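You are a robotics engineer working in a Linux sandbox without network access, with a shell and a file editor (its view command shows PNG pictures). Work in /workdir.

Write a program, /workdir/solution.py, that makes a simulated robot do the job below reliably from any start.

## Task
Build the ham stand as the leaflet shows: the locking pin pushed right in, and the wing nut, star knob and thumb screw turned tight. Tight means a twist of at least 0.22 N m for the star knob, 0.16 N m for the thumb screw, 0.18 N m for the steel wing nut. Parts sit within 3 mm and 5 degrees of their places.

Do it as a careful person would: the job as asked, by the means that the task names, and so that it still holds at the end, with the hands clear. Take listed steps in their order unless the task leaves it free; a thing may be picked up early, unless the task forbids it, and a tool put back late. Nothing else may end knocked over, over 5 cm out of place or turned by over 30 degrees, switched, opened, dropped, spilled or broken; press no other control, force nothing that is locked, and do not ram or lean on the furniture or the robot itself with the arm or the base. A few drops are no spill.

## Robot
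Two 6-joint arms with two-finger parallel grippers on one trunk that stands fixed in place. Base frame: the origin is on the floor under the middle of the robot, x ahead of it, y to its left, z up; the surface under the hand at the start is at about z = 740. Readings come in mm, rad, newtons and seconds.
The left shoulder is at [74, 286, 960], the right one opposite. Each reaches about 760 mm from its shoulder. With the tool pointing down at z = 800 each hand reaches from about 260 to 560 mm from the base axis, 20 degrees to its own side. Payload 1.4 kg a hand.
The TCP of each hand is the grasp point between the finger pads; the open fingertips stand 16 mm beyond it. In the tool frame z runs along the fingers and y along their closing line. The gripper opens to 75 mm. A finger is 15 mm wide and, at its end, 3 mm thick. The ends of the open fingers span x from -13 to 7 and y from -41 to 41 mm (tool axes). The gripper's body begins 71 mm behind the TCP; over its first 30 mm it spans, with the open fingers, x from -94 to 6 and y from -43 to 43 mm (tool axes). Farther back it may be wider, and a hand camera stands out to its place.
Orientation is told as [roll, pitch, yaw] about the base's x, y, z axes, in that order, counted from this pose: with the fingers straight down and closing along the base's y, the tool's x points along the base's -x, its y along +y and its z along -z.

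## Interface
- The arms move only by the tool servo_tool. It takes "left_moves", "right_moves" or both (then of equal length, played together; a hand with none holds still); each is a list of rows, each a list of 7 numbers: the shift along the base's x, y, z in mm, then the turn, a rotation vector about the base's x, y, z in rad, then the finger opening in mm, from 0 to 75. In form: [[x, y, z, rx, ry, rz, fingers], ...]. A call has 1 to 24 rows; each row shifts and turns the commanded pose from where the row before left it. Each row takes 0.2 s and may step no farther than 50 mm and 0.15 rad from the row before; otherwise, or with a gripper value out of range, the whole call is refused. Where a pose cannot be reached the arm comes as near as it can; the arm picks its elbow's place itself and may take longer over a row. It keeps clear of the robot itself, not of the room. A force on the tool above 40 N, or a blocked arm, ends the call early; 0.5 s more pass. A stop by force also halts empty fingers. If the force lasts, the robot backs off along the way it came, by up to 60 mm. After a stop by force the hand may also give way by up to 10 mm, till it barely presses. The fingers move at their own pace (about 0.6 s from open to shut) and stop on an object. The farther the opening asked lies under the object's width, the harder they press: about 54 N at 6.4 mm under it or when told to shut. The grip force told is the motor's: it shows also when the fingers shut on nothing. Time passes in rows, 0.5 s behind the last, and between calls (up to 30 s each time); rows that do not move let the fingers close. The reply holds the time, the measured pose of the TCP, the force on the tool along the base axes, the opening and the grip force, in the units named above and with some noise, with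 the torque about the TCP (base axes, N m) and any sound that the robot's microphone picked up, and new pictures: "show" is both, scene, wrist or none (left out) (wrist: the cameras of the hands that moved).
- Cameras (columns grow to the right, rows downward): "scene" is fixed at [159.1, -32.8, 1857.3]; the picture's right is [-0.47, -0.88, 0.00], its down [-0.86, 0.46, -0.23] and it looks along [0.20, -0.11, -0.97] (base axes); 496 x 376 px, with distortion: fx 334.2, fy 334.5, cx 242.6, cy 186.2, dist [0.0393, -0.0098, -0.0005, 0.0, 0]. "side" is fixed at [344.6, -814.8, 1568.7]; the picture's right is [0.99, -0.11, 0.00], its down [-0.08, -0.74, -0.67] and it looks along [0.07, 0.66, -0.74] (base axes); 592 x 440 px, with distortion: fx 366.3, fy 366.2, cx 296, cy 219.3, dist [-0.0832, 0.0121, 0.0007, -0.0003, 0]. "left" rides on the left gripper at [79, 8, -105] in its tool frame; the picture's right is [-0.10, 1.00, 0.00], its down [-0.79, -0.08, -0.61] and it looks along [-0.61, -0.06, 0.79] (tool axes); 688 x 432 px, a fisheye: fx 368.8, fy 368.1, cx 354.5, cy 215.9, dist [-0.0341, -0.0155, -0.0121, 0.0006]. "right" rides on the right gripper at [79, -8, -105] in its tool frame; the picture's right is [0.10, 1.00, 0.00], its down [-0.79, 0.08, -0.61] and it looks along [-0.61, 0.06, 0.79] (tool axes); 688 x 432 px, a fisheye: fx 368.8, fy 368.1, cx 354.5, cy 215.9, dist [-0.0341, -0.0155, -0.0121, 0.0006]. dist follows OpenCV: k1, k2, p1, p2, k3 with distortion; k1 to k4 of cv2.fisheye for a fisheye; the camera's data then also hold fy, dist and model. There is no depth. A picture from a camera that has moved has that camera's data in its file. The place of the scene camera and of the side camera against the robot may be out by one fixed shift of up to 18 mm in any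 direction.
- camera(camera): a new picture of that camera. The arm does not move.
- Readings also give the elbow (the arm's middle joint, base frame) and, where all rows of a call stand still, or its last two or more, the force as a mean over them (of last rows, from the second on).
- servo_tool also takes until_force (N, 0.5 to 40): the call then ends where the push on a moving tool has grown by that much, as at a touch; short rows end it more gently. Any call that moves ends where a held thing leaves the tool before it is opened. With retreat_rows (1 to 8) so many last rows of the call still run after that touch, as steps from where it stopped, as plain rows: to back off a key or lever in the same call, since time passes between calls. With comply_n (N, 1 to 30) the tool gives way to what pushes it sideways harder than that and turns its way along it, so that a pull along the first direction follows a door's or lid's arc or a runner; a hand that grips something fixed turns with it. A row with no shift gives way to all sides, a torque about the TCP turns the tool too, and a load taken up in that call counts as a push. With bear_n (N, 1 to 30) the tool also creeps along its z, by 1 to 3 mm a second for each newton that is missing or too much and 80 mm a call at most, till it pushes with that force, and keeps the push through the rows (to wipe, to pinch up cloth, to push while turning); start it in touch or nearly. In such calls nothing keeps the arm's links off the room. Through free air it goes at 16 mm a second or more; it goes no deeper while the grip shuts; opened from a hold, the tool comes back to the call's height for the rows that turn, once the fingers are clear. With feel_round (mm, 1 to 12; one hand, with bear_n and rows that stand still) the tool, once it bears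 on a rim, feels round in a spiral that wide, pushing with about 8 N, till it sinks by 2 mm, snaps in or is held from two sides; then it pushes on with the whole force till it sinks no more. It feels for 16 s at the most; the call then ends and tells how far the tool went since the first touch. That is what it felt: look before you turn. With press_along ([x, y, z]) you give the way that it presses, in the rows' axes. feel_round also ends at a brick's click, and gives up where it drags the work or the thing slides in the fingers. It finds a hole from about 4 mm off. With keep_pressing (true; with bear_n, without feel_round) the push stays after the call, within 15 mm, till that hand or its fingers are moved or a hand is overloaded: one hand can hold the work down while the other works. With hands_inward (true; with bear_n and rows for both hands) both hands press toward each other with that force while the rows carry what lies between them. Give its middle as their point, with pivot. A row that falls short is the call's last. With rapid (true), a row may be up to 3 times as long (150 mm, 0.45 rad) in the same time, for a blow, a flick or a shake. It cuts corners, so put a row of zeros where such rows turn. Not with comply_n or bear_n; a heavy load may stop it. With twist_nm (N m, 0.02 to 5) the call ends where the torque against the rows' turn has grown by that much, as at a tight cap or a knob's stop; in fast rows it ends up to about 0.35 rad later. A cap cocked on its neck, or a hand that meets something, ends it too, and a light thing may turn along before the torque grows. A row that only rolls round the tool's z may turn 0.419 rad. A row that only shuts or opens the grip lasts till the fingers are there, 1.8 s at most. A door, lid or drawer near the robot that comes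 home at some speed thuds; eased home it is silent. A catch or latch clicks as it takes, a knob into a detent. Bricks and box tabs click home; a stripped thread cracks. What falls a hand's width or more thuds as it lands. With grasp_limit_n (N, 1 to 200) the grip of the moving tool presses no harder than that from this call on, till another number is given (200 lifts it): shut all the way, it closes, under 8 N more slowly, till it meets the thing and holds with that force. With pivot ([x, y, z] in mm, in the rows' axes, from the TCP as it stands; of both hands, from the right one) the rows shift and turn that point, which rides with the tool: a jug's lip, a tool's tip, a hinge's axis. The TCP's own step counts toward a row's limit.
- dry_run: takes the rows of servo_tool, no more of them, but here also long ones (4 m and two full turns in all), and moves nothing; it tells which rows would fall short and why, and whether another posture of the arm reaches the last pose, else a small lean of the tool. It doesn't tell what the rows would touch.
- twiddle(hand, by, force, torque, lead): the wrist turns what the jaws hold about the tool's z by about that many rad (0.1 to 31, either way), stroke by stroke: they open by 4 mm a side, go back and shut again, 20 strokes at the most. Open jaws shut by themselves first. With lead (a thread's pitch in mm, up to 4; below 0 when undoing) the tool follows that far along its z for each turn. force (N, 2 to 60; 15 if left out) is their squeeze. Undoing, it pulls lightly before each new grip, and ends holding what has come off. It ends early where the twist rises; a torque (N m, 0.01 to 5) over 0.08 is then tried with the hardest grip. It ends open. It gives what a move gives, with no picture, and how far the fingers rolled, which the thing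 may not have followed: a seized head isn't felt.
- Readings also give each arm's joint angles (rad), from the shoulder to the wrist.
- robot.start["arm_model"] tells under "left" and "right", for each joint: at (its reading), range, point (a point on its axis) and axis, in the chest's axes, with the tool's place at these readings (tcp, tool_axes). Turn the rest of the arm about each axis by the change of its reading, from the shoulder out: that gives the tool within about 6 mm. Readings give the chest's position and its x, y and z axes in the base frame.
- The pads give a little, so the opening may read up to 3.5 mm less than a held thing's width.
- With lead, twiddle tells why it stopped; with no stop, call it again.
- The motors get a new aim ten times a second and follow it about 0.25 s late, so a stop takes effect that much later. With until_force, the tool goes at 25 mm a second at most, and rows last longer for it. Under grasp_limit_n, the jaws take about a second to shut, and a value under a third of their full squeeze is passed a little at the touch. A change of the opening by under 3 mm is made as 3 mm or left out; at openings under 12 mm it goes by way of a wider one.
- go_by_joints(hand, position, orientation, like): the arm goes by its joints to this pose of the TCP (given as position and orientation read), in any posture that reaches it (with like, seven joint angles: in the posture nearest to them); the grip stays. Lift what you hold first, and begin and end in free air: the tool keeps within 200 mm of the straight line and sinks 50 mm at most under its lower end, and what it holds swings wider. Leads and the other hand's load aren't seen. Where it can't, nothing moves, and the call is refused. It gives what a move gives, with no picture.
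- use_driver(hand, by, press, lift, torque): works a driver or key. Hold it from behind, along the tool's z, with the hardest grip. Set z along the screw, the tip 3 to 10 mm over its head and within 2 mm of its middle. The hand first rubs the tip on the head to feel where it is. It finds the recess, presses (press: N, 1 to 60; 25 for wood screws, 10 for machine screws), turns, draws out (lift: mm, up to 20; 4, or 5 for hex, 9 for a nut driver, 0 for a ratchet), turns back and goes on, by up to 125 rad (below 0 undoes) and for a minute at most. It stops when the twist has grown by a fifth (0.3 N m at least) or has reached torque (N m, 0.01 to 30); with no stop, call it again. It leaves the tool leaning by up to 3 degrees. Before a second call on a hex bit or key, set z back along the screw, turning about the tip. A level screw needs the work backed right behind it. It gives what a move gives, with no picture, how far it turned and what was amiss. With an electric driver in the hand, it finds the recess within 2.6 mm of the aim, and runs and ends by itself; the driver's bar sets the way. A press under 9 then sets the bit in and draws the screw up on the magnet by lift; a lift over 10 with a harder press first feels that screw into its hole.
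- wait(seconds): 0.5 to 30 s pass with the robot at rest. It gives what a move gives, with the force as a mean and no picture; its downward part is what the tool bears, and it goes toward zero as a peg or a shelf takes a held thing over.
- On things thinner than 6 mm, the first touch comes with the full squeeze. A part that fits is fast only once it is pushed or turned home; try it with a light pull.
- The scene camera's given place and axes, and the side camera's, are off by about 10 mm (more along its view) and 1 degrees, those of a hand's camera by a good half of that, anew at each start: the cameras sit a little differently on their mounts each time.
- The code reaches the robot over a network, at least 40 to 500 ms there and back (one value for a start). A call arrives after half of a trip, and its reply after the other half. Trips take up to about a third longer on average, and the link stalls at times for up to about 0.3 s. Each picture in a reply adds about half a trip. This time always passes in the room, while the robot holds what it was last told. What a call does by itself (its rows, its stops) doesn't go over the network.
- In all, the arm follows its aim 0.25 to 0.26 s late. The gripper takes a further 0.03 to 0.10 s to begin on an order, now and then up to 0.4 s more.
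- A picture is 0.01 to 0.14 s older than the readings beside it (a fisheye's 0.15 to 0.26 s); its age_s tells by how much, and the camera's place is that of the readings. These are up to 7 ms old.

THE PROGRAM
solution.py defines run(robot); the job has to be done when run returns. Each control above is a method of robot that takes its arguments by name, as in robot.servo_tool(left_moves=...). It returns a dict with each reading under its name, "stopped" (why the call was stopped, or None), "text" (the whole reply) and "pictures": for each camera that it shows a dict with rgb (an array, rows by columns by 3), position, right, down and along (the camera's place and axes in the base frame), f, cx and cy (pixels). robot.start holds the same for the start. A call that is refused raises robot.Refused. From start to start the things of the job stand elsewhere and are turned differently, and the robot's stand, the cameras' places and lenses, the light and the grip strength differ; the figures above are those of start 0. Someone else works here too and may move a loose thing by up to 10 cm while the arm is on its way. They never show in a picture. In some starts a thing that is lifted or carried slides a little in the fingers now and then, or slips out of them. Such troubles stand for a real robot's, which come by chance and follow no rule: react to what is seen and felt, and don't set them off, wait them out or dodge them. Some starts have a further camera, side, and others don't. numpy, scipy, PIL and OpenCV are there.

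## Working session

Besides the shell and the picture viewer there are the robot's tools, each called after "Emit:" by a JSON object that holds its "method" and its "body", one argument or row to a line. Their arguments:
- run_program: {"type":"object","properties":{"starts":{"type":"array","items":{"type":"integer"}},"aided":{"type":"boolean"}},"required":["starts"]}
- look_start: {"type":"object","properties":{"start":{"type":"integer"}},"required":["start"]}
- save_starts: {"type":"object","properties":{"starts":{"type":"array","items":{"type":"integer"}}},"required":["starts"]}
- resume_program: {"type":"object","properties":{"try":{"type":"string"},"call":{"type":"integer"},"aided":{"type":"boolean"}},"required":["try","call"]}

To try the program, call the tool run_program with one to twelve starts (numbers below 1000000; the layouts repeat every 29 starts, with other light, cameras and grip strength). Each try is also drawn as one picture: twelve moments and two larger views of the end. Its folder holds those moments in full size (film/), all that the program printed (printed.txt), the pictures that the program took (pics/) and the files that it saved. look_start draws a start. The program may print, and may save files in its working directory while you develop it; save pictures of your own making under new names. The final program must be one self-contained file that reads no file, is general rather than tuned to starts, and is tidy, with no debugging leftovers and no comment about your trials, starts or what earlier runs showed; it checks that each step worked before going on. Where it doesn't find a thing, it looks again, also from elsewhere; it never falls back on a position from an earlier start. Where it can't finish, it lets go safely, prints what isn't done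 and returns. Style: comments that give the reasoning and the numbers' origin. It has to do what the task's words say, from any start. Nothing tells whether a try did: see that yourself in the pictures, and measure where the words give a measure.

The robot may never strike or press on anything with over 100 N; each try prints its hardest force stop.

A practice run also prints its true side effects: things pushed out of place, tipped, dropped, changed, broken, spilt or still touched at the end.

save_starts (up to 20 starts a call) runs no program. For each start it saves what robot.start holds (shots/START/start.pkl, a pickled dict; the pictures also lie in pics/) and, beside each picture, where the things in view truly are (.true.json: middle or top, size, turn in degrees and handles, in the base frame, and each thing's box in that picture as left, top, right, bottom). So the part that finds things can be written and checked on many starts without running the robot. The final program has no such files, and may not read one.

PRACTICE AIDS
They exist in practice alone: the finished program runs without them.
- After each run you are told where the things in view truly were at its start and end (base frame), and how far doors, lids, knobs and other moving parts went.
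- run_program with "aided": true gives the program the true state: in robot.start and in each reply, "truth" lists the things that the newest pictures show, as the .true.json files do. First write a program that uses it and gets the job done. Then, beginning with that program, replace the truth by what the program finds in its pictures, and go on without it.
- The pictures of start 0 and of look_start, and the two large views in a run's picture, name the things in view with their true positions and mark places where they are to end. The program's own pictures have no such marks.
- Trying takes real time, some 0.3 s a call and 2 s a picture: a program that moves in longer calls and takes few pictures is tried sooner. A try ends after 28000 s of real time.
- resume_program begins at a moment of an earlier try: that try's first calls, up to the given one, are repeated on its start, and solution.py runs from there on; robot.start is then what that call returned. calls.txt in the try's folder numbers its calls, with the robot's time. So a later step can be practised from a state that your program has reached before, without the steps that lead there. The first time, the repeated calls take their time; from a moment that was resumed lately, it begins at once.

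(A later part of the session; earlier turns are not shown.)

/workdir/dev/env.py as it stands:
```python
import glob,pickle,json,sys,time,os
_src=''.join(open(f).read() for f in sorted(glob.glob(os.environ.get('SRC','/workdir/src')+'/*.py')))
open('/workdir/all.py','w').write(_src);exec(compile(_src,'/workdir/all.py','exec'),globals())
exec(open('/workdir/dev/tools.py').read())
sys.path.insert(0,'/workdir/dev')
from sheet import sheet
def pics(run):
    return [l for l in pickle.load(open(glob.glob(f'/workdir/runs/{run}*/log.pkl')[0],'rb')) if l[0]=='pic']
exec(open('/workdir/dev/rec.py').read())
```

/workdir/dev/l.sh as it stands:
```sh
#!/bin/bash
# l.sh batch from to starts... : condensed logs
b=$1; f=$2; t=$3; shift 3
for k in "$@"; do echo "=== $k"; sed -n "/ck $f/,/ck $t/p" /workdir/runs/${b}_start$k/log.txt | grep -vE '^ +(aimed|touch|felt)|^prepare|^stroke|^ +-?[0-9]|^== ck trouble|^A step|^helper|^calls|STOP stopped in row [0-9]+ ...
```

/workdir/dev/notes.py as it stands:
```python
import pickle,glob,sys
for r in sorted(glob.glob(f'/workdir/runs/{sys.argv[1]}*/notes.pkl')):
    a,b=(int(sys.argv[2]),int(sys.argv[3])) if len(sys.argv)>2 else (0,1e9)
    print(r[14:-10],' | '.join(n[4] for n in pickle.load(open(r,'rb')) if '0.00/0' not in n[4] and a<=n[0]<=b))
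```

```bash
cd /workdir && export OMP_NUM_THREADS=1 && W=150 dev/l.sh 071 begin3 begin4 123 125 | head -80; cat dev/show.py | head -40
```

```text
=== 123
[585] t=1478  begin3 call 585
swing options [((9.4), 0), ((11.2), 8), ((12.5), -8), ((11.5), 14), ((inf), -14), ((11.8), 20)]
confirm locking pin 2 2 [76.]
leg locking pin 4.6 left w 7.6 spot 0.0 0.0 1.0
confirm locking pin 2 2 [73.7]
leg locking pin 1.2 left w 7.6 direct
[631] t=1650  hover3 call 631
recover right [-0.     0.003 -0.026  0.007  0.     0.004]
enter 0 11.8 0.9 locking pin in board [150.1 -65.8  44. ] yaw 0 tilt 4 771 796.0]
sink 0 [30.8  1.7] lowest 29.210526315789473 locking pin in board [150.3 -47.7  45. ] yaw 0 tilt 3 773 797.0]
[656] t=1697 locking pin in board [149.3 -47.6  42. ] yaw -1 tilt 16 766 799.0] placed3 call 656
recover left [-0.001 -0.036  0.028 -0.02  -0.005  0.001]
  push 36.0 20.9 [ 5.7 -0.2 -0.6]
  push 20.9 5.6 [ 4.1 -0.6  0.8]
  push 5.6 0.2 [ 6.6 -1.2 -0.4]
  push 0.2 -0.5 [3.2 1.6 2.8]
  push -0.5 -0.7 [-2.2  0.8  1.2]
  push 7.2 2.7 [ 6.7  0.6 -1.2]
  push 2.7 1.3 [ 7.5 -0.2 -1.7]
  push 1.3 0.8 [ 4.8  1.2 -2.1]
  push 8.1 2.3 [ 6.5 -1.1 -1.6]
  push 2.3 1.8 [ 6.7 -0.7 -0.6]
recover left [-0.003  0.012 -0.026  0.012 -0.007 -0.008]
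inspect locking pin 2 2 [2.9 1. ] locking pin in board [151.  -17.5  44. ] yaw 0 tilt 15 769 798.0]
[702] TROUBLE the locking pin is not home attempt
confirm board 2 2 [307. -31.]
inspect locking pin 2 2 [3.7 0.1] locking pin in board [151.  -17.5  44. ] yaw 0 tilt 15 769 798.0]
inspect locking pin 2 2 [3.  0.4] locking pin in board [151.  -17.5  44. ] yaw 0 tilt 15 769 798.0]
  push 10.8 2.1 [ 7.7 -0.2 -1.5]
  push 2.1 1.7 [ 8.3  0.8 -2. ]
inspect locking pin 2 2 [2.3 0.2] locking pin in board [151.  -17.5  44. ] yaw 0 tilt 15 769 798.0]
[750] t=1943  begin4 call 750
=== 125
[628] t=1655  begin3 call 628
swing options [((10.8), 0), ((7.3), 8), ((inf), -8), ((3.0), 14)]
  swing 1.6 3.5 [-9.7  4.8  3.3] [ 0.  -0.7  0.2 -0.2  1.6 -0.5]
  swing 3.8 3.5 [-7.2  2.2  2.7] [ 0.1 -1.   0.1 -0.4  1.7 -0.7]
  swing 5.7 4.5 [-7.9  2.5  1.9] [ 0.3 -2.3  0.9 -0.8  1.5 -0.4]
  swing 8.7 4.5 [-7.7 -0.2  0.2] [ 0.4 -2.3  0.  -0.9  1.2 -0.3]
  swing 11.6 4.5 [-7.5 -0.9  0.3] [ 0.5 -2.5  0.4 -0.7  1.1 -0.3]
  swing 12.9 4.5 [-8.6  0.9  1.5] [ 0.6 -2.3 -0.  -0.9  1.  -0. ]
  swing 13.1 5.5 [-2.4 -4.5 -1.2] [ 0.5 -2.1  1.3 -0.9  0.7 -0.3]
confirm board 2 2 [359.5 -18.5]
confirm locking pin 2 2 [54.6]
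leg locking pin 3.9 right w 7.6 direct
[675] t=1804  hover3 call 675
enter 0 5.9 1.5 locking pin in board [149.7 -71.5  45. ] yaw -170 tilt 93 773 797.0]
sink 0 [31.9  1.3] lowest 33.10526315789474 locking pin in board [148.6 -49.7  45. ] yaw -171 tilt 93 773 797.0]
[697] t=1843 locking pin in board [148.6 -49.7  42. ] yaw 39 tilt 86 768 797.0] placed3 call 697
  push 37.8 19.5 [ 1.1 -4.4 -1.2]
  push 19.5 2.2 [-1.2 -1.1  0.6]
  push 2.2 1.4 [-3.8  3.7  1.2]
  push 1.4 1.3 [-4.4  2.5  0.7]
inspect locking pin 2 2 [3.8 0.7] locking pin in board [148.8 -17.9  44. ] yaw 6 tilt 75 769 798.0]
[716] TROUBLE the locking pin is not home attempt
confirm board 2 2 [251.6 -24.2]
inspect locking pin 2 2 [2.2 0.7] locking pin in board [148.8 -17.9  44. ] yaw 6 tilt 75 769 798.0]
  swing -3.5 2.5 [ 6.9  0.3 -2.2] [ 0.3 -2.1  1.1 -0.2 -1.2 -0.3]
  swing -6.6 2.5 [ 6.1 -1.8 -0.3] [ 0.3 -3.   1.3 -0.3 -1.2 -0.7]
  swing -9.6 2.5 [ 5.8 -4.9 -0.4] [ 0.2 -3.   1.5 -0.6 -1.8 -0.6]
  swing -12.2 2.5 [ 5.8 -4.1 -1.5] [ 0.  -3.6  1.9 -0.7 -1.9 -0.8]
  swing -12.3 3.5 [ 4.8 -4.4  2.1] [ 0.  -3.7  1.  -0.7 -1.6 -0.7]
confirm board 2 2 [291.7 -20.8]
[757] t=2046  begin4 call 757
# show.py RUN [kind] call... : overlays of the fits at these calls
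from env import *
run=glob.glob(f'/workdir/runs/{sys.argv[1]}*')[0];RP=Replay(sys.argv[1]+'*');log=RP.all;N=pickle.load(open(run+'/notes.pkl','rb'));K=all_kinds();out=[]
MM=lambda n: fingers(float(n[4:])) if n.startswith('fing') else K[n].model
args=sys.argv[2:];focus=None;cols=3;size=(480,400);pad=25;thin=1
while args and not args[0].isdigit():
    a=args.pop(0)
    if a=='big': cols=2;size=(720,560)
    elif a=='full': focus='full';cols=2;size=(688,432)
    elif a.startswith('pad'): pad=int(a[3:])
    elif a=='raw': thin=10**6
    else: focus=a
for c in map(int,args):
    notes={n[2]:n for n in N if n[0]==c}
    for name,p in RP.undo(log[c][2])['pictures'].items():
        v=View(p);items=[]
        for n in notes.values():
            items.append((MM(n[2]),n[3],[(fingers(round(n[6]*2)/2),n[5],.5)]+[(MM(o[2]),o[3],-.3) for o in notes.values() if o is not n]))
        crop=(0,0,688,432) if focus=='full' or not items else None
        for n,it in zip(notes.values(),items):
            if focus and focus in n[2]:
                A=Edges(v,*it,2).pixels
                if len(A): crop=(*np.maximum(A.min(0)-pad,0).astype(int),*np.minimum(A.max(0)+pad,v.size).astype(int))
        out.append(overlay(v,items,crop=crop,size=size,thin=thin,label=f'{c} '+' '.join(n[4].split(':')[1].split(' d')[0] for n in notes.values())))
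sheet(out,min(cols,len(out)))
```

```bash
cd /workdir && cat src/e_arm.py
```

```text
# ------------------------------------------------------------------ the arms
# Link lengths and joint ranges are those of robot.start["arm_model"]. The
# third of the seven joint readings never moves and is left out.

LOWER = np.array([-2.583, -1.535, 0.035, -1.535, 0.035, -2.059])
UPPER = np.array([3.019, 2.059, 3.054, 1.535, 3.106, 2.059])
TOOL_DOWN = np.diag([-1.0, 1.0, -1.0])
UPPER_ARM, FOREARM, FOREARM_BEND = 264.0, np.hypot(245, 60), np.arctan2(60, 245)
WRIST_DROP, WRIST_IN_TOOL = 74.0, np.array([-44, 0, -166.3])
OPEN = 75.0


def about_axis(axis, angle):
    return Rotation.from_rotvec(np.reshape(angle, (-1, 1)) * axis).as_matrix().reshape(*np.shape(angle), 3, 3)


def forward(side, joints):
    """Tool poses, and the shoulder, elbow, two wrist points and wrist motor, for any stack of joint angles."""
    q1, q2, q3, q4, q5, q6 = np.moveaxis(joints, -1, 0)
    yaw, fore, hand = -side * q1, q2 + q3 - np.pi / 2 - FOREARM_BEND, q2 + q3 + q4 - np.pi
    out = np.cumsum([20 + 0 * q1, UPPER_ARM * np.sin(q2), FOREARM * np.cos(fore),
                     -WRIST_DROP * np.sin(hand), 72 * np.cos(hand)], axis=0)
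    up = np.cumsum([960 + 0 * q1, UPPER_ARM * np.cos(q2), -FOREARM * np.sin(fore),
                    -WRIST_DROP * np.cos(hand), -72 * np.sin(hand)], axis=0)
    points = np.moveaxis(np.stack([60 + out * np.cos(yaw), 300 * side + out * np.sin(yaw), up], axis=-1), 0, -2)
    tools = np.zeros((*np.shape(q1), 4, 4))
    tools[..., :3, :3] = (about_axis(Z, yaw) @ about_axis(Y, hand) @ about_axis(X, side * (q5 - np.pi / 2))
                          @ about_axis(Z, side * q6) @ TOOL_DOWN)
    tools[..., :3, 3] = points[..., 3, :] - tools[..., :3, :3] @ WRIST_IN_TOOL
    tools[..., 3, 3] = 1
    return tools, points


def inverse(side, tools):
    """Joint angles for any stack of tool poses, and their room to the nearest limit (below 0: out of reach)."""
    wrist = tools[..., :3, 3] + tools[..., :3, :3] @ WRIST_IN_TOOL - (60, 300 * side, 960)
    yaw = np.arctan2(wrist[..., 1], wrist[..., 0])
    cos, sin = np.cos(yaw)[..., None], np.sin(yaw)[..., None]
    x, y, z = np.moveaxis(tools[..., :3, :3] @ TOOL_DOWN, -2, 0)
    x, y = cos * x + sin * y, cos * y - sin * x
    hand = np.arctan2(x[..., 2], z[..., 2])
    out = np.hypot(wrist[..., 0], wrist[..., 1]) - 20 + WRIST_DROP * np.sin(hand)
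    up = wrist[..., 2] + WRIST_DROP * np.cos(hand)
    fold = (out ** 2 + up ** 2 - UPPER_ARM ** 2 - FOREARM ** 2) / (2 * UPPER_ARM * FOREARM)
    elbow = np.arccos(fold.clip(-1, 1))
    q2 = np.arctan2(out, up) - np.arctan2(FOREARM * np.sin(elbow), UPPER_ARM + FOREARM * np.cos(elbow))
    q3 = elbow + FOREARM_BEND
    joints = np.stack([-side * yaw, q2, q3, wrap(hand + np.pi - q2 - q3),
                       np.pi / 2 - side * np.arcsin(y[..., 2].clip(-1, 1)),
                       side * np.arctan2(y[..., 0], y[..., 1])], axis=-1)
    # A nearly straight elbow, a wrist folded by 80 degrees and a wrist over the shoulder count as limits too.
    return joints, np.min([np.minimum(joints - LOWER, UPPER - joints).min(axis=-1), 2 * (0.95 - fold),
                           1.4 - abs(joints[..., 4] - np.pi / 2), wrist[..., 0] / 200 - 0.1], axis=0)


def jacobian(side, joints):
    """The tool's twist in its own axes for a turn of each joint."""
    tools = forward(side, joints + np.vstack([np.zeros(6), 1e-5 * np.eye(6)]))[0]
    change = inv(tools[0]) @ tools[1:] / 1e-5
    return np.vstack([change[:, :3, 3].T, change[:, 2, 1], change[:, 0, 2], change[:, 1, 0]])


def gravity(side, joints):
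    """Torque of the arm's weight on each joint in N m, from rough link masses."""
    tools, points = forward(side, joints + np.vstack([np.zeros(6), 1e-5 * np.eye(6)]))
    energy = points[..., 2] @ [0, 1.25, 0.7, 0.6, 0] + 0.7 * apply(tools, [(-40, 0, -90)])[:, 0, 2]
    return -9.81e-3 * (energy[1:] - energy[0]) / 1e-5


def tool_pose(place, yaw=0.0, pitch=0.0):
    """The fingers point down, then lean forward by pitch; then all turns about the vertical."""
    return pose(place, rot(yaw * Z) @ rot(-pitch * Y) @ TOOL_DOWN)


class Friction:
    """How far each motor trails its command: an offset that drifts, and friction either way.

    A small Kalman filter per joint learns the offset and the friction's scale.
    """

    # From slow test moves, in rad: the lag at no load and per N m, and its scatter from move to move.
    IDLE = np.array([6.5, 4, 4, 11, 11, 11]) / 1000
    PER_LOAD = np.array([0, 2.3, 2.8, 6, 12, 0]) / 1000
    SCATTER = np.array([2, 1.8, 2.8, 3.3, 2.2, 2]) / 1000

    def __init__(self, side):
        self.side = side
        self.state, self.doubt = np.tile([0.0, 1.0], (6, 1)), np.tile(np.diag([0.005, 0.2]) ** 2, (6, 1, 1))

    @property
    def offset(self):
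        return self.state[:, 0]

    def slopes(self, motors, way):
        return np.column_stack([np.ones(6), way * (self.IDLE + self.PER_LOAD * abs(gravity(self.side, motors)))])

    def lag(self, motors, way=np.zeros(6)):
        """How far the command must lead motors that go this way (-1, 1; 0 leaves them at ease)."""
        return (self.slopes(motors, way) * self.state).sum(axis=1)

    def blur(self, amount):
        self.doubt += (self.SCATTER[:, None, None] * np.diag([1, 0]) + np.diag([0, 0.005])) ** 2 * amount

    def learn(self, motors, way, lag):
        slopes = self.slopes(motors, way)
        spread = np.einsum("jab,jb->ja", self.doubt, slopes)
        gain = spread * (abs(way) / ((slopes * spread).sum(axis=1) + self.SCATTER ** 2))[:, None]
        self.state += gain * (lag - self.lag(motors, way)).clip(-0.03, 0.03)[:, None]
        self.doubt -= gain[:, :, None] * spread[:, None]


class Arm:
    """One arm, steered by the true angles of its links.

    A link stands off its motor by a zero error, by the gear's play and by
    sag; these are learnt from pictures. A motor stands off its command by
    friction; that is learnt from the readings.
    """

    # Half the play in rad, from slow test moves.
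    PLAY = np.array([3.1, 1.5, 0.5, 2.2, 5.2, 8.5]) / 1000
    # N m per rad, from pressing on the table.
    STIFFNESS = np.array([80, 80, 80, 10, 10, 10])
    # What the model leaves unexplained; it changes as a joint moves.
    WOBBLE = np.array([1.5, 1.5, 2, 3, 4, 4]) / 1000
    # To the other hand's camera its fingers are one more thing to see; they show half of their edges.
    support, unseen, slopes_in = 0.42, 0, Frame.slopes_in

    def __init__(self, robot, belief, name):
        self.robot, self.belief, self.name = robot, belief, name
        self.side = side = 1 if name == "left" else -1
        self.errors = np.concatenate([np.zeros(6), self.PLAY, np.zeros(12)])
        self.slot = belief.join(self, np.concatenate([
            [0.03] * 6, 0.4 * self.PLAY + 0.0005, [1e-6, 0.001, 0.002, 0.01, 0.01, 1e-6], self.WOBBLE]))
        # The camera's place as told; its true mount is off by some mm, most along its view.
        along = unit(np.array([-0.6094, -0.0599 * side, 0.7906]))
        down = unit(np.cross(along, [-0.0978 * side, 0.9952, 0]))
        self.told_mount = pose((79, 7.85 * side, -104.85), np.column_stack([np.cross(down, along), down, along]))
        self.camera = Frame(belief, self, self.told_mount, [3.5, 3.5, 7, 0.008, 0.008, 0.008])
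        self.slack = np.zeros(6)        # where each link is within its play, -1 to 1
        self.friction = Friction(side)
        self.held, self.grip, self.order = None, None, OPEN
        self.motors = self.read_motors(robot.start)
        self.read(robot.start)
        self.anchor()

    # -- where it is

    def read_motors(self, reply):
        axes = Rotation.from_euler("xyz", reply[self.name + "_orientation"]).as_matrix() @ TOOL_DOWN
        by_pose = inverse(self.side, pose(reply[self.name + "_position"], axes))[0]
        # Both kinds of reading carry some 0.5 mrad of noise.
        return (by_pose + np.delete(reply[self.name + "_joint angles"], 2)) / 2

    def read(self, reply):
        self.opening = reply[self.name + "_opening"]
        self.force, self.torque = np.array(reply[self.name + "_ft_force"]), np.array(reply[self.name + "_torque"])
        self.track(self.read_motors(reply))

    def track(self, motors):
        """Takes up a move of the motors: the play first, then the links follow."""
        step, self.motors = motors - self.motors, motors
        self.slack = (self.slack - step / self.errors[6:12].clip(0.0005)).clip(-1, 1)
        keep = np.exp(-abs(step) / 0.4 - np.minimum(abs(step) / 0.03, 0.2))
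        self.shake(keep, np.sqrt(1 - keep ** 2))

    def shake(self, keep=0, spread=1):
        """Keeps a share of the wobble and adds some that is new."""
        self.belief.fade(slice(self.slot.stop - 6, self.slot.stop), keep, np.diag((spread * self.WOBBLE) ** 2))
        self.errors[-6:] *= keep

    def nudge(self):
        self.shake(1, 2)

    def features(self, motors, slack):
        return np.hstack([np.eye(6), np.diag(slack), np.diag(gravity(self.side, motors)), np.eye(6)])

    @property
    def joints(self):
        return self.motors + self.features(self.motors, self.slack) @ self.errors

    @property
    def pose(self):
        return forward(self.side, self.joints)[0]

    @property
    def model(self):
        return fingers(round(2 * self.opening) / 2)

    @property
    def load(self):
        return self.held and (self.held.kind, self.held.local)

    def slopes(self):
        out = np.zeros((6, len(self.belief.covariance)))
        out[:, self.slot] = jacobian(self.side, self.joints) @ self.features(self.motors, self.slack)
        return out

    def correct(self, step):
        self.errors += step

    def solve(self, tools):
        """Link angles for tool poses, and the room that they leave the motors."""
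        joints, room = inverse(self.side, tools)
        motors = joints - self.errors[:6]
        return joints, np.minimum(room, np.minimum(motors - LOWER, UPPER - motors).min(axis=-1))

    # -- moving it

    def anchor(self):
        """Rows only add to the command, which is unknown at the start and after a stop. A move by joints sets it outright."""
        self.command, tool = self.motors, forward(self.side, self.motors)[0]
        angles = Rotation.from_matrix(tool[:3, :3] @ TOOL_DOWN).as_euler("xyz")
        try:
            self.read(self.robot.go_by_joints(hand=self.name, position=tool[:3, 3].tolist(), orientation=angles.tolist(),
                                              like=np.insert(self.motors, 2, 0).tolist()))
        except self.robot.Refused:
            note('anchor refused')
            self.friction.blur(50)

    def recover(self):
        """Over thousands of rows the command drifts from what they add up to, and that is learnt as an offset. This clears both."""
        note('recover', self.name, self.friction.offset.round(3))
        self.anchor()
        self.friction.offset[:] = 0
        self.friction.blur(5)

    def send(self, commands, opening=None, **options):
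        """Plays motor commands, a row each unless the step is too long. Returns why it stopped, if it did."""
        self.order = self.order if opening is None else opening
        steps = [self.command]
        for command in commands:
            command = command.clip(LOWER + 0.003, UPPER - 0.003)
            distance, angle = apart(*forward(self.side, np.array([steps[-1], command]))[0])
            count = int(max(distance / 42, angle / 0.125, abs(command - steps[-1]).max() / 0.125)) + 1
            steps += list(np.linspace(steps[-1], command, count + 1)[1:])
        for first in range(0, len(steps) - 1, 24):
            part = np.array(steps[first:first + 25])
            tools = forward(self.side, part)[0]
            rows = [[*(b[:3, 3] - a[:3, 3]), *rotvec(b[:3, :3] @ a[:3, :3].T), self.order]
                    for a, b in zip(tools, tools[1:])]
            reply = self.robot.servo_tool(**{self.name + "_moves": np.array(rows).tolist()}, **options)
            stopped = reply["stopped"] or next((name for name in reply if "out of reach" in name), None)
            if not stopped:
                for command in part[1:-1]:  # the way the motors took decides where the play lies
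                    low, high = (command - self.lag(command, way) for way in (1, -1))
                    if ((self.motors < low - 0.02) | (self.motors > high + 0.02)).any():
                        self.track(self.motors.clip(low - 0.02, high + 0.02))
            self.read(reply)
            self.command, self.reply = part[-1], reply
            if stopped:
                self.read(self.robot.wait(seconds=0.5))
                self.anchor()
            self.feel()
            if stopped:
                return stopped
        return None

    def feel(self):
        """The fingers tell whether what they held is still there."""
        thing = self.held
        if thing and not self.grip.holds(min(self.opening, self.grip.width)):
            if self.opening < 0.5:
                self.held = None
                thing.lose()
                raise Trouble(f"the {thing.kind.name} has slipped out of the hand")
            self.grip = Grasp(self.grip.tool, self.opening, self.grip.depth, self.grip.opening - self.opening)
            raise Trouble(f"the {thing.kind.name} has shifted in the hand")

    def sag(self, motors):
        """How far the command must lead the motors to carry what the hand holds."""
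        if not self.held:
            return 0
        tools = forward(self.side, motors + np.vstack([np.zeros(6), 1e-5 * np.eye(6)]))[0]
        heights = apply(tools, [apply(self.held.local, self.held.model.middle)])[:, 0, 2] / 1000
        return self.held.kind.weight * (heights[1:] - heights[0]) / 1e-5 / self.STIFFNESS

    def lag(self, motors, way=np.zeros(6)):
        return self.friction.lag(motors, way) + self.sag(motors)

    def commands(self, path):
        """Motor commands that take the links through these angles, and the way each motor goes last."""
        out, way, here = [], np.zeros(6), self.joints
        motors, slack = self.motors, self.slack
        for joints in path:
            moving = abs(joints - here) > 0.0003
            turn = np.where(moving, np.sign(joints - here), way)
            slack = np.where(moving, -turn, slack)
            if (turn != way).any() and not out:  # take up the friction first, so that all joints start together
                out.append(motors + self.lag(motors, turn))
            way, here = turn, np.where(moving, joints, here)
            motors = np.where(moving, joints - self.features(motors, slack) @ self.errors, motors)
            motors = np.where(moving, joints - self.features(motors, slack) @ self.errors, motors)
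            out.append(motors + self.lag(motors, way))
        return out, way, motors

    def levers(self, point):
        """How a point of the tool moves, along the base's axes, for a turn of each joint."""
        return self.pose[:3, :3] @ (adjoint(pose(-np.asarray(point, float))) @ jacobian(self.side, self.joints))[:3]

    def strain(self, force, point=(0, 0, 16)):
        """How far the command must lead the motors for a point of the tool to press with a force."""
        return force @ self.levers(point) / 1000 / self.STIFFNESS

    def follow(self, path, opening=None, free=True, lead=0.0, **options):
        """Moves along link angles. In free air the lag that remains is friction, and is learnt."""
        if not len(path):
            return "out of reach"
        start = self.motors
        commands, way, _ = self.commands(path)
        commands = [command + lead for command in commands]
        stopped = self.send(commands + commands[-1:], opening, **options)
        self.friction.blur(0.15 + 8 * norm(self.motors - start))
        if free and not stopped:
            crept = np.sign(self.motors - start) * (abs(self.motors - start) > 0.004)
            self.friction.learn(self.motors, np.where(way == 0, crept, way), self.command - self.motors - self.sag(self.motors))
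        return stopped

    def relax(self, opening=None, rows=1, **options):
        """Sets the command where the motors are, so that they neither press nor creep."""
        return self.send([self.motors + self.lag(self.motors)] * rows, opening, **options)

    def clasp(self, opening, **options):
        """Works the fingers with the arm at rest."""
        self.send([self.command] * 2, opening, **options)

    def through(self, tools):
        """Link angles through some tool poses, as far as these are in reach."""
        joints, room = self.solve(np.array(tools))
        return joints[np.minimum.accumulate(room > min(-0.01, self.solve(self.pose)[1] - 0.01))]

    def line(self, goal, step=8.0):
        """Link angles along the straight line to a tool pose."""
        start = self.pose
        distance, angle = apart(start, goal)
        count = int(max(distance / step, angle * 150 / step)) + 1
        return self.through([between(start, goal, k / count) for k in range(1, count + 1)])

    def settle(self, goal, within=0.7, point=(0, 0, 0), loose=None):
        """Brings a point of the tool within so many mm of its place at a pose near by; along loose it may miss thrice that.

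        Each joint that moves stops a little at random, so only as few of them move as it takes.
        """
        weights = np.diag([1, 1, 1, 35, 35, 35.0])
        if loose is not None:
            loose = goal[:3, :3].T @ loose
            weights[:3, :3] -= 2 / 3 * np.outer(loose, loose)
        weights = weights @ adjoint(pose(-np.asarray(point, float)))
        subsets = np.array(list(itertools.product((0, 1), repeat=6))[1:])
        learnt, force, stalls = self.friction.state.copy(), self.force, 0
        for _ in range(8):
            start, miss = self.joints, weights @ to_twist(inv(self.pose) @ goal)
            slopes = weights @ jacobian(self.side, start)
            steps = np.linalg.pinv(slopes * subsets[:, None]) @ miss
            scatter = (slopes ** 2).sum(axis=0) * Friction.SCATTER ** 2
            left = ((steps @ slopes.T - miss) ** 2).sum(axis=1) + subsets @ scatter
            path = np.linspace(start, start + steps[left.argmin()], int(norm(miss) / 8) + 2)[1:]
            if norm(miss) < within or left.min() > 0.75 * miss @ miss or self.follow(path):
                break
            if norm(miss) > 3 and norm(slopes @ (self.joints - start)) < 0.3 * norm(miss):
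                stalls += 1 + (norm(self.force - force) > 10)
            if stalls > 2:  # that is no friction: something is in the way
                note('blocked', miss.round(1), (self.force - force).round())
                self.friction.state = learnt
                self.relax()
                break

    def nimble(self, point):
        """The joint turns that shift a point of the tool by a mm, as far as that goes without shoulder and elbow.

        Going to and fro under their load, these two would sink.
        """
        share = np.array([0.5, 0, 0, 1, 1, 1])
        slopes = self.levers(point) * share
        return np.linalg.solve(slopes @ slopes.T + 40 ** 2 * np.eye(3), slopes) * share

    def wiggle(self, goal, way, radius, point, press=0.0):
        """Goes slowly to a pose while a point of the tool circles about the way, so that what meets a rim slips into its hole.

        The point bears along the way as if told to go press mm farther. A goal that much deeper
        would not do: the wrist gives most, and as it swings back the point would skid off.
        """
        start, shares = self.pose, np.linspace(0, 1, 23)[1:]
        radii = radius * np.minimum(1, np.minimum(4 * shares, 8 * (1 - shares)))
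        circles = about_axis(way, 20 * shares + np.random.uniform(0, 2 * np.pi)) @ unit(np.cross(way, (1, 2, 3))) * radii[:, None]
        lead = self.strain(way, point)
        turns = circles @ self.nimble(point) + np.outer(np.minimum(6 * shares, 1), lead * press / (way @ self.levers(point) @ lead))
        path = self.through([between(start, goal, share) for share in shares])
        self.follow(path + turns[:len(path)], free=False)

    def look(self):
        self.relax(rows=2, show="wrist")  # the picture is up to 0.26 s older than the readings
        return View(self.reply["pictures"][self.name])
```

```bash
cd /workdir && export OMP_NUM_THREADS=1 && python dev/notes.py 071_start123 695 752 | cut -c1-170 | grep -i "pin" | tail -40; python dev/show.py 071_start123 big pin pad30 697 702 745 750
```

```text
071_start123 r697:oard 0.57/385/14 d3.2/0.6 | l702:oard 0.50/409/1 d1.1/0.1 | r702: pin 0.60/42/5 d3.9/0.6 | l702: pin 0.48/31/2 d1.7/2.2 | r702: pin 0.43/39/5 d4.9/0.5 |
```

View /workdir/v/a.png

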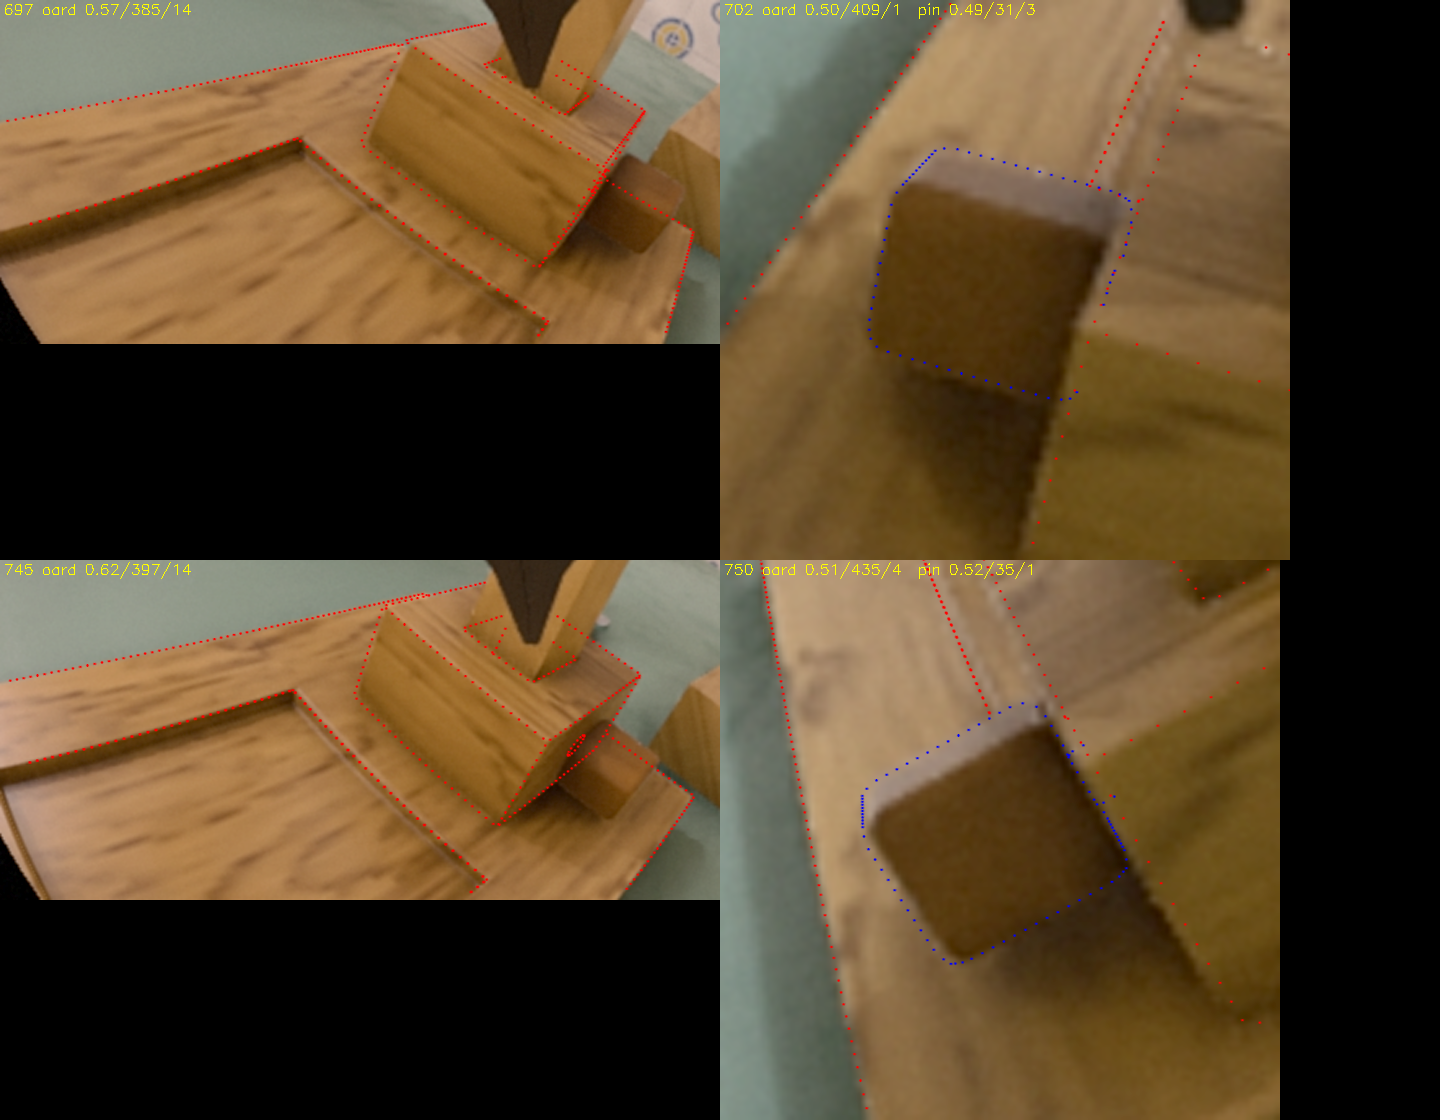

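```bash
cd /workdir && export OMP_NUM_THREADS=1 && grep -l "no finger reaches" runs/*/log.txt | head; W=170 dev/l.sh 071 begin2 begin3 130 | head -70; cat dev/y6.py; cat src/d_belief.py | sed -n 1,127p
```

```text
=== 130
[776] t=1788  begin2 call 776
confirm upright 3 3 [210.  201.9]
leg upright 0.2 right w 30 direct
[802] t=1835  hover2 call 802
enter 0 1.9 1.9 upright in board [148.    0.6 155. ] yaw -180 tilt 1 802 988.0]
enter 1 1.3 2.5 upright in board [148.    0.6 154. ] yaw -180 tilt 1 801 986.0]
enter 2 -2.1 10.8 upright in board [145.9   7.5 160. ] yaw -180 tilt 2 807 993.0]
enter 3 1.3 4.0 upright in board [145.1  -3.5 157. ] yaw 179 tilt 1 804 990.0]
enter 4 1.8 2.8 upright in board [148.2  -7.4 157. ] yaw 179 tilt 1 804 990.0]
enter 5 -0.7 9.2 upright in board [143.    3.5 157. ] yaw 179 tilt 1 804 990.0]
enter 6 3.1 3.9 upright in board [149.   -0.4 154. ] yaw -180 tilt 0 802 987.0]
enter 6 3.1 5.0 upright in board [149.   -0.4 153. ] yaw -180 tilt 1 800 986.0]
enter 7 -2.4 3.2 upright in board [145.    2.5 157. ] yaw -179 tilt 3 804 990.0]
enter 8 -1.9 8.5 upright in board [145.9   9.5 157. ] yaw -180 tilt 2 804 990.0]
[923] TROUBLE the upright does not go on enter
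confirm board 2 2 [298.  -19.9]
confirm upright 3 3 [130.9 122.6]
leg upright 0.8 right w 30 direct
[962] t=2148  hover2 call 962
blocked [ 17.1  -5.5 -13.7   0.2   2.2  -0.2] [-3. -0.  3.]
blocked [ 22.6  -4.2 -21.7   0.4   3.2  -0.2] [-0. -2. -1.]
enter 0 -26.4 17.3 upright in board [144.7  19.5 157. ] yaw -179 tilt 2 804 990.0]
blocked [ 10.4  -2.3 -11.2   0.4   1.6  -0.6] [-2.  2. -1.]
blocked [ 11.9  -2.  -14.4   0.1   2.3  -0.2] [-2.  2.  2.]
enter 1 -14.1 11.3 upright in board [145.8  11.5 157. ] yaw -177 tilt 1 804 989.0]
blocked [ 3.  -0.1 -4.5 -0.2  0.7  0.1] [ 1. -0. -3.]
blocked [ 5.7  0.  -8.9 -0.2  1.4 -0.4] [-2. -0.  1.]
enter 2 -11.6 4.5 upright in board [147.9   8.6 157. ] yaw -180 tilt 3 803 990.0]
enter 3 -4.5 2.4 upright in board [148.    0.6 156. ] yaw -179 tilt 2 803 989.0]
blocked [-1.3 -0.8  3.8 -0.1 -1.   0.2] [-2.  1.  3.]
[1057] TROUBLE the upright has shifted in the hand feel < send < timed < follow < probe < enter
recover right [-0.     0.005  0.032  0.095 -0.015  0.006]
confirm board 2 2 [301.9 -34.4]
confirm upright 3 3 [159.4 151.9]
leg upright 1.5 right w 30 direct
[1102] t=2395  hover2 call 1102
enter 0 -0.2 1.8 upright in board [148.   -1.4 155. ] yaw -179 tilt 2 802 988.0]
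enter 1 -2.3 4.0 upright in board [147.    1.6 157. ] yaw -179 tilt 2 804 990.0]
enter 2 -2.3 8.5 upright in board [144.9   6.5 157. ] yaw -178 tilt 2 804 990.0]
enter 3 10.3 4.6 upright in board [150.    1.6 145. ] yaw -180 tilt 0 793 978.0]
enter 4 1.6 4.1 upright in board [149.    1.6 154. ] yaw -180 tilt 1 801 986.0]
enter 5 -0.3 10.8 upright in board [144.9   9.5 157. ] yaw -180 tilt 3 803 990.0]
enter 6 -0.4 4.0 upright in board [150.    0.6 152. ] yaw -180 tilt 1 800 985.0]
enter 7 -2.6 0.4 upright in board [148.1  -2.4 155. ] yaw -179 tilt 1 802 988.0]
enter 8 4.2 3.9 upright in board [149.    1.6 149. ] yaw -180 tilt 0 796 981.0]
enter 8 4.0 3.0 upright in board [149.    0.6 148. ] yaw -180 tilt 0 796 981.0]
enter 8 7.6 2.1 upright in board [149.   -0.4 145. ] yaw -180 tilt 1 792 978.0]
sink 0 [6.3 3.5] lowest 0.0 upright in board [149.   -0.4 119. ] yaw -180 tilt 1 766 952.0]
sink 0 [3.6 4.3] lowest 0.0 upright in board [149.   -0.4 117. ] yaw -180 tilt 1 764 949.0]
sink 0 [3.6 4.4] lowest 0.0 upright in board [149.   -0.4 117. ] yaw -180 tilt 1 764 949.0]
sink 1 [4.2 4.4] lowest 0.0 upright in board [149.   -0.4 117. ] yaw -180 tilt 1 764 949.0]
[1241] t=2661 upright in board [150.    0.6 116. ] yaw -180 tilt 0 764 949.0] placed2 call 1241
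recover right [ 0.006 -0.01   0.008  0.009 -0.002  0.026]
inspect upright 1 2 [-0.2  2.5] upright in board [150.    0.6 116. ] yaw -180 tilt 0 764 949.0]
inspect upright 4 4 [-0.8  0.6] upright in board [150.    0.6 116. ] yaw -180 tilt 0 764 949.0]
[1255] t=2705  begin3 call 1255
from env import *
import env
def upto(run,tag,stop,f=None):
    R=Replay(run);J=load(f'/workdir/runs/{run}/ck_{tag}.pkl',R);R.log=R.all[:J.ckcall+1];R.all=R.all[:stop+1]
    step=list(J.steps.values())[J.done]
    try: (f or (lambda J,s:s.attempt()))(J,step)
    except EndOfLog: pass
    return J
if __name__=='__main__':
  J=upto(sys.argv[1],sys.argv[2],int(sys.argv[3]));B=J.bench;a=getattr(B,sys.argv[4])
  print(a.pose.round(2),a.joints,a.errors[:6]);print('gap',B.clearance(a,a.joints[None],a.opening))
  b=hand_balls(round(a.opening));P=apply(a.pose,b[:,:3]);k=(P[:,2]-b[:,3]).argmin();print('lowest',b[k],P[k])
  for t in B.things.values():
    g=t.model.gap(apply(inv(t.pose),P))-b[:,3];print(t.kind.name,t.middle.round(),g.min().round(1),b[g.argmin()].round())
  th,arm,g=J.hands.planner.tried[-1];print('goal',(th.pose@g.tool).round(2),g.depth)
  print((LINK_SHARES@forward(a.side,a.joints)[1]).round())


# ------------------------------------------------------------------ what is believed
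# The arms' errors, the cameras' mounts and the poses of all things share one
# Kalman filter, so that a picture of one thing also corrects the rest.

class Belief:
    def __init__(self):
        self.covariance, self.members = np.zeros((0, 0)), []

    def join(self, member, sigma):
        start = len(self.covariance)
        self.covariance = block_diag(self.covariance, np.diag(np.square(sigma)))
        self.members.append(member)
        return slice(start, len(self.covariance))

    def predict(self, slopes):
        return slopes @ self.covariance @ slopes.T

    def learn(self, slopes, prior, mean, covariance):
        """A quantity that depends on the state went from (0, prior) to (mean, covariance)."""
        gain = np.linalg.solve(prior, slopes @ self.covariance).T
        self.covariance -= gain @ (prior - covariance) @ gain.T
        self.covariance = (self.covariance + self.covariance.T) / 2
        for member in self.members:
            member.correct((gain @ mean)[member.slot])

    def fade(self, slot, keep, noise):
        """Scales some errors by keep and adds noise (a covariance) to them."""
        self.covariance[slot] *= np.reshape(keep, (-1, 1))
        self.covariance[:, slot] *= keep
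        self.covariance[slot, slot] += noise


class Frame:
    """An uncertain pose, given in its parent's frame (None: the base frame)."""

    def __init__(self, belief, parent, local, sigma):
        self.belief, self.parent, self.local = belief, parent, local
        self.slot = belief.join(self, sigma)

    @property
    def pose(self):
        return self.parent.pose @ self.local if self.parent else self.local

    def slopes(self):
        """How the state's errors move this frame, as a twist in its own axes."""
        out = np.zeros((6, len(self.belief.covariance)))
        out[:, self.slot] = np.eye(6)
        return out + adjoint(inv(self.local)) @ self.parent.slopes() if self.parent else out

    def slopes_in(self, other):
        return self.slopes() - adjoint(inv(self.pose) @ other.pose) @ other.slopes()

    def correct(self, step):
        self.local = self.local @ from_twist(step)

    def blur(self, sigma, about=None, keep=1.0):
        """Makes the pose less sure, by a spread that is given in the frame about."""
        root = np.diag(sigma) if about is None else adjoint(inv(self.pose) @ about) * sigma
        self.belief.fade(self.slot, keep, root @ root.T)

    @contextlib.contextmanager
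    def suppose(self, parent, local):
        """Thinks of it for a while as being somewhere else."""
        was, (self.parent, self.local) = (self.parent, self.local), (parent, local)
        try:
            yield
        finally:
            self.parent, self.local = was

    def put(self, parent, where, sigma, about=None):
        """Forgets the old pose; where is given in the base frame."""
        self.parent, self.local = parent, inv(parent.pose) @ where if parent else where
        self.blur(sigma, about, keep=0.0)


class Thing(Frame):
    def __init__(self, table, kind):
        super().__init__(table.belief, table, np.eye(4), np.ones(6))
        self.table, self.kind, self.model = table, kind, kind.model
        self.lost, self.touched, self.unseen = True, False, 0

    @property
    def middle(self):
        return apply(self.pose, self.model.middle)

    @property
    def support(self):
        """The share of its edges that a picture must show. Steel shows a third or more, wood half; a wrong pose finds half as many."""
        return 0.36 if self.kind.colour == "wood" else 0.26

    @property
    def doubt(self):
        """By how many mm it may be off on its parent."""
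        lever = np.diag([1, 1, 1] + [self.model.radius] * 3) @ adjoint(pose(-self.model.middle))
        return np.sqrt(np.trace(lever @ self.belief.covariance[self.slot, self.slot] @ lever.T))

    def nudge(self, scale=1.0):
        """Allows for what may befall it: to slide and swing between the pads, to slide on the table, to rock on its host."""
        size, middle = self.model.radius, pose(self.middle)
        if self.parent is self.table:
            shift = 3 + size / 50
            self.blur(scale * np.array([shift, shift, 0.5, 0.5 / size, 0.5 / size, shift / size]), middle)
        elif isinstance(self.parent, Thing):
            self.blur(scale * np.array([1, 1, 1, 0.03, 0.03, max(0.03, 2 / size)]))
        else:
            self.blur(scale * np.array([4, 0.15, 4, 0.02, 0.2, 0.02]), self.parent.pose @ pose(8 * Z))

    def jolt(self):
        """It was pushed at: it may have rocked in its play, and so may all that it stands on."""
        if isinstance(self.parent, Thing):
            self.blur([0.05, 0.05, 0.05, 0.005, 0.005, 0.004])
            self.parent.jolt()
        else:
            self.nudge(0.08)

    def lose(self):
        """It has fallen; till it is found it is taken to lie under where it was."""
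        rest = (self.kind.rests + self.kind.perches)[0]
        self.lay(shifted(rest, (self.middle - apply(rest, self.model.middle)) * (1, 1, 0)), 30, 0.5)
        self.lost = True

    def lay(self, where, shift, turn):
        """It lies on the table, so its height is known; a small thing may lie askew, a big one can't."""
        tilt, self.lost = min(40 / self.model.radius ** 2, 0.06), False
        self.put(self.table, where, [shift, shift, 0.5, tilt, tilt, turn], pose(apply(where, self.model.middle)))
```

```bash
cd /workdir && export OMP_NUM_THREADS=1 && python dev/notes.py 071_start130 935 1000 | tr '|' '\n' | grep -i "ight" | tr '\n' '|' | cut -c1-2500; echo; cat dev/notes.py; ls runs/071_start130; sed -n 1,60p dev/x2.py
```

```text
 l950:ight 0.54/198/0 d0.6/0.5 | l950:ight 0.54/198/0 d0.2/0.0 | l950:ight 0.52/199/0 d0.2/0.0 | r950:ight 0.55/201/3 d1.0/0.6 | r950:ight 0.55/201/0 d0.4/0.2 | r950:ight 0.54/200/0 d0.4/0.2 | r950:ight 0.56/260/11 d3.5/0.6 | r950:ight 0.56/260/1 d0.8/0.1 | r950:ight 0.55/260/1 d0.8/0.1 | r954:ight 0.52/147/1 d0.4/0.2 | r954:ight 0.54/146/2 d1.0/1.1 | r956:ight 0.59/144/2 d0.6/0.1 | r956:ight 0.60/143/1 d0.8/0.6 | r960:ight 0.50/125/2 d1.6/1.4 | r960:ight 0.50/125/0 d1.5/1.9 | r969:ight 0.40/124/1 d0.1/1.0 | r969:ight 0.38/133/4 d0.4/6.4 | l970:ight 0.78/128/10 d4.1/2.1 | r981:ight 0.46/118/9 d4.6/7.0 | r981:ight 0.50/121/1 d4.6/9.4 | l982:ight 0.77/129/1 d0.9/0.6 | r989:ight 0.53/121/2 d1.6/2.3 | r989:ight 0.55/121/1 d1.8/2.9 | l990:ight 0.77/141/9 d2.1/1.6|

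import pickle,glob,sys
for r in sorted(glob.glob(f'/workdir/runs/{sys.argv[1]}*/notes.pkl')):
    a,b=(int(sys.argv[2]),int(sys.argv[3])) if len(sys.argv)>2 else (0,1e9)
    print(r[14:-10],' | '.join(n[4] for n in pickle.load(open(r,'rb')) if '0.00/0' not in n[4] and a<=n[0]<=b))
calls.txt
ck_begin0.pkl
ck_begin1.pkl
ck_begin2.pkl
ck_begin3.pkl
ck_begin4.pkl
ck_begin5.pkl
ck_begin6.pkl
ck_begin7.pkl
ck_hover0.pkl
ck_hover1.pkl
ck_hover2.pkl
ck_hover3.pkl
ck_hover4.pkl
ck_hover5.pkl
ck_hover6.pkl
ck_hover7.pkl
ck_placed0.pkl
ck_placed1.pkl
ck_placed2.pkl
ck_placed3.pkl
ck_placed4.pkl
ck_placed5.pkl
ck_placed6.pkl
ck_placed7.pkl
ck_trouble0.pkl
ck_trouble1.pkl
ck_trouble2.pkl
film
film.png
log.txt
notes.pkl
pics
printed.txt
rec.pkl
solution.py
# x2.py RUN name a b: changes of a thing's truth
from env import *
for run in sorted(glob.glob(f'/workdir/runs/{sys.argv[1]}/rec.pkl')):
    log=pickle.load(open(run,'rb'));last=None;out=[]
    a,b=(int(sys.argv[3]),int(sys.argv[4])) if len(sys.argv)>3 else (0,10**9)
    for i,(n,kw,r) in enumerate(log[:b]):
        for t in r.get('truth',[]):
            if sys.argv[2] in t['name'] and i>=a:
                v=np.r_[t['centre'],t['yaw'],t['tilt']]
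                if last is None or abs(v-last).max()>1.5: out.append(f"{i}:{v[0]:.0f},{v[1]:.0f},{v[2]:.0f} y{v[3]:.0f} t{v[4]:.0f} f{t['foot_top_z'][0]:.0f}-{t['foot_top_z'][1]:.0f}");last=v
    print(run[14:-8],' | '.join(out))
```

```bash
cd /workdir && export OMP_NUM_THREADS=1 && python dev/show.py 071_start130 full 960 969 970 981 982 990
```

```text
(no output)
```

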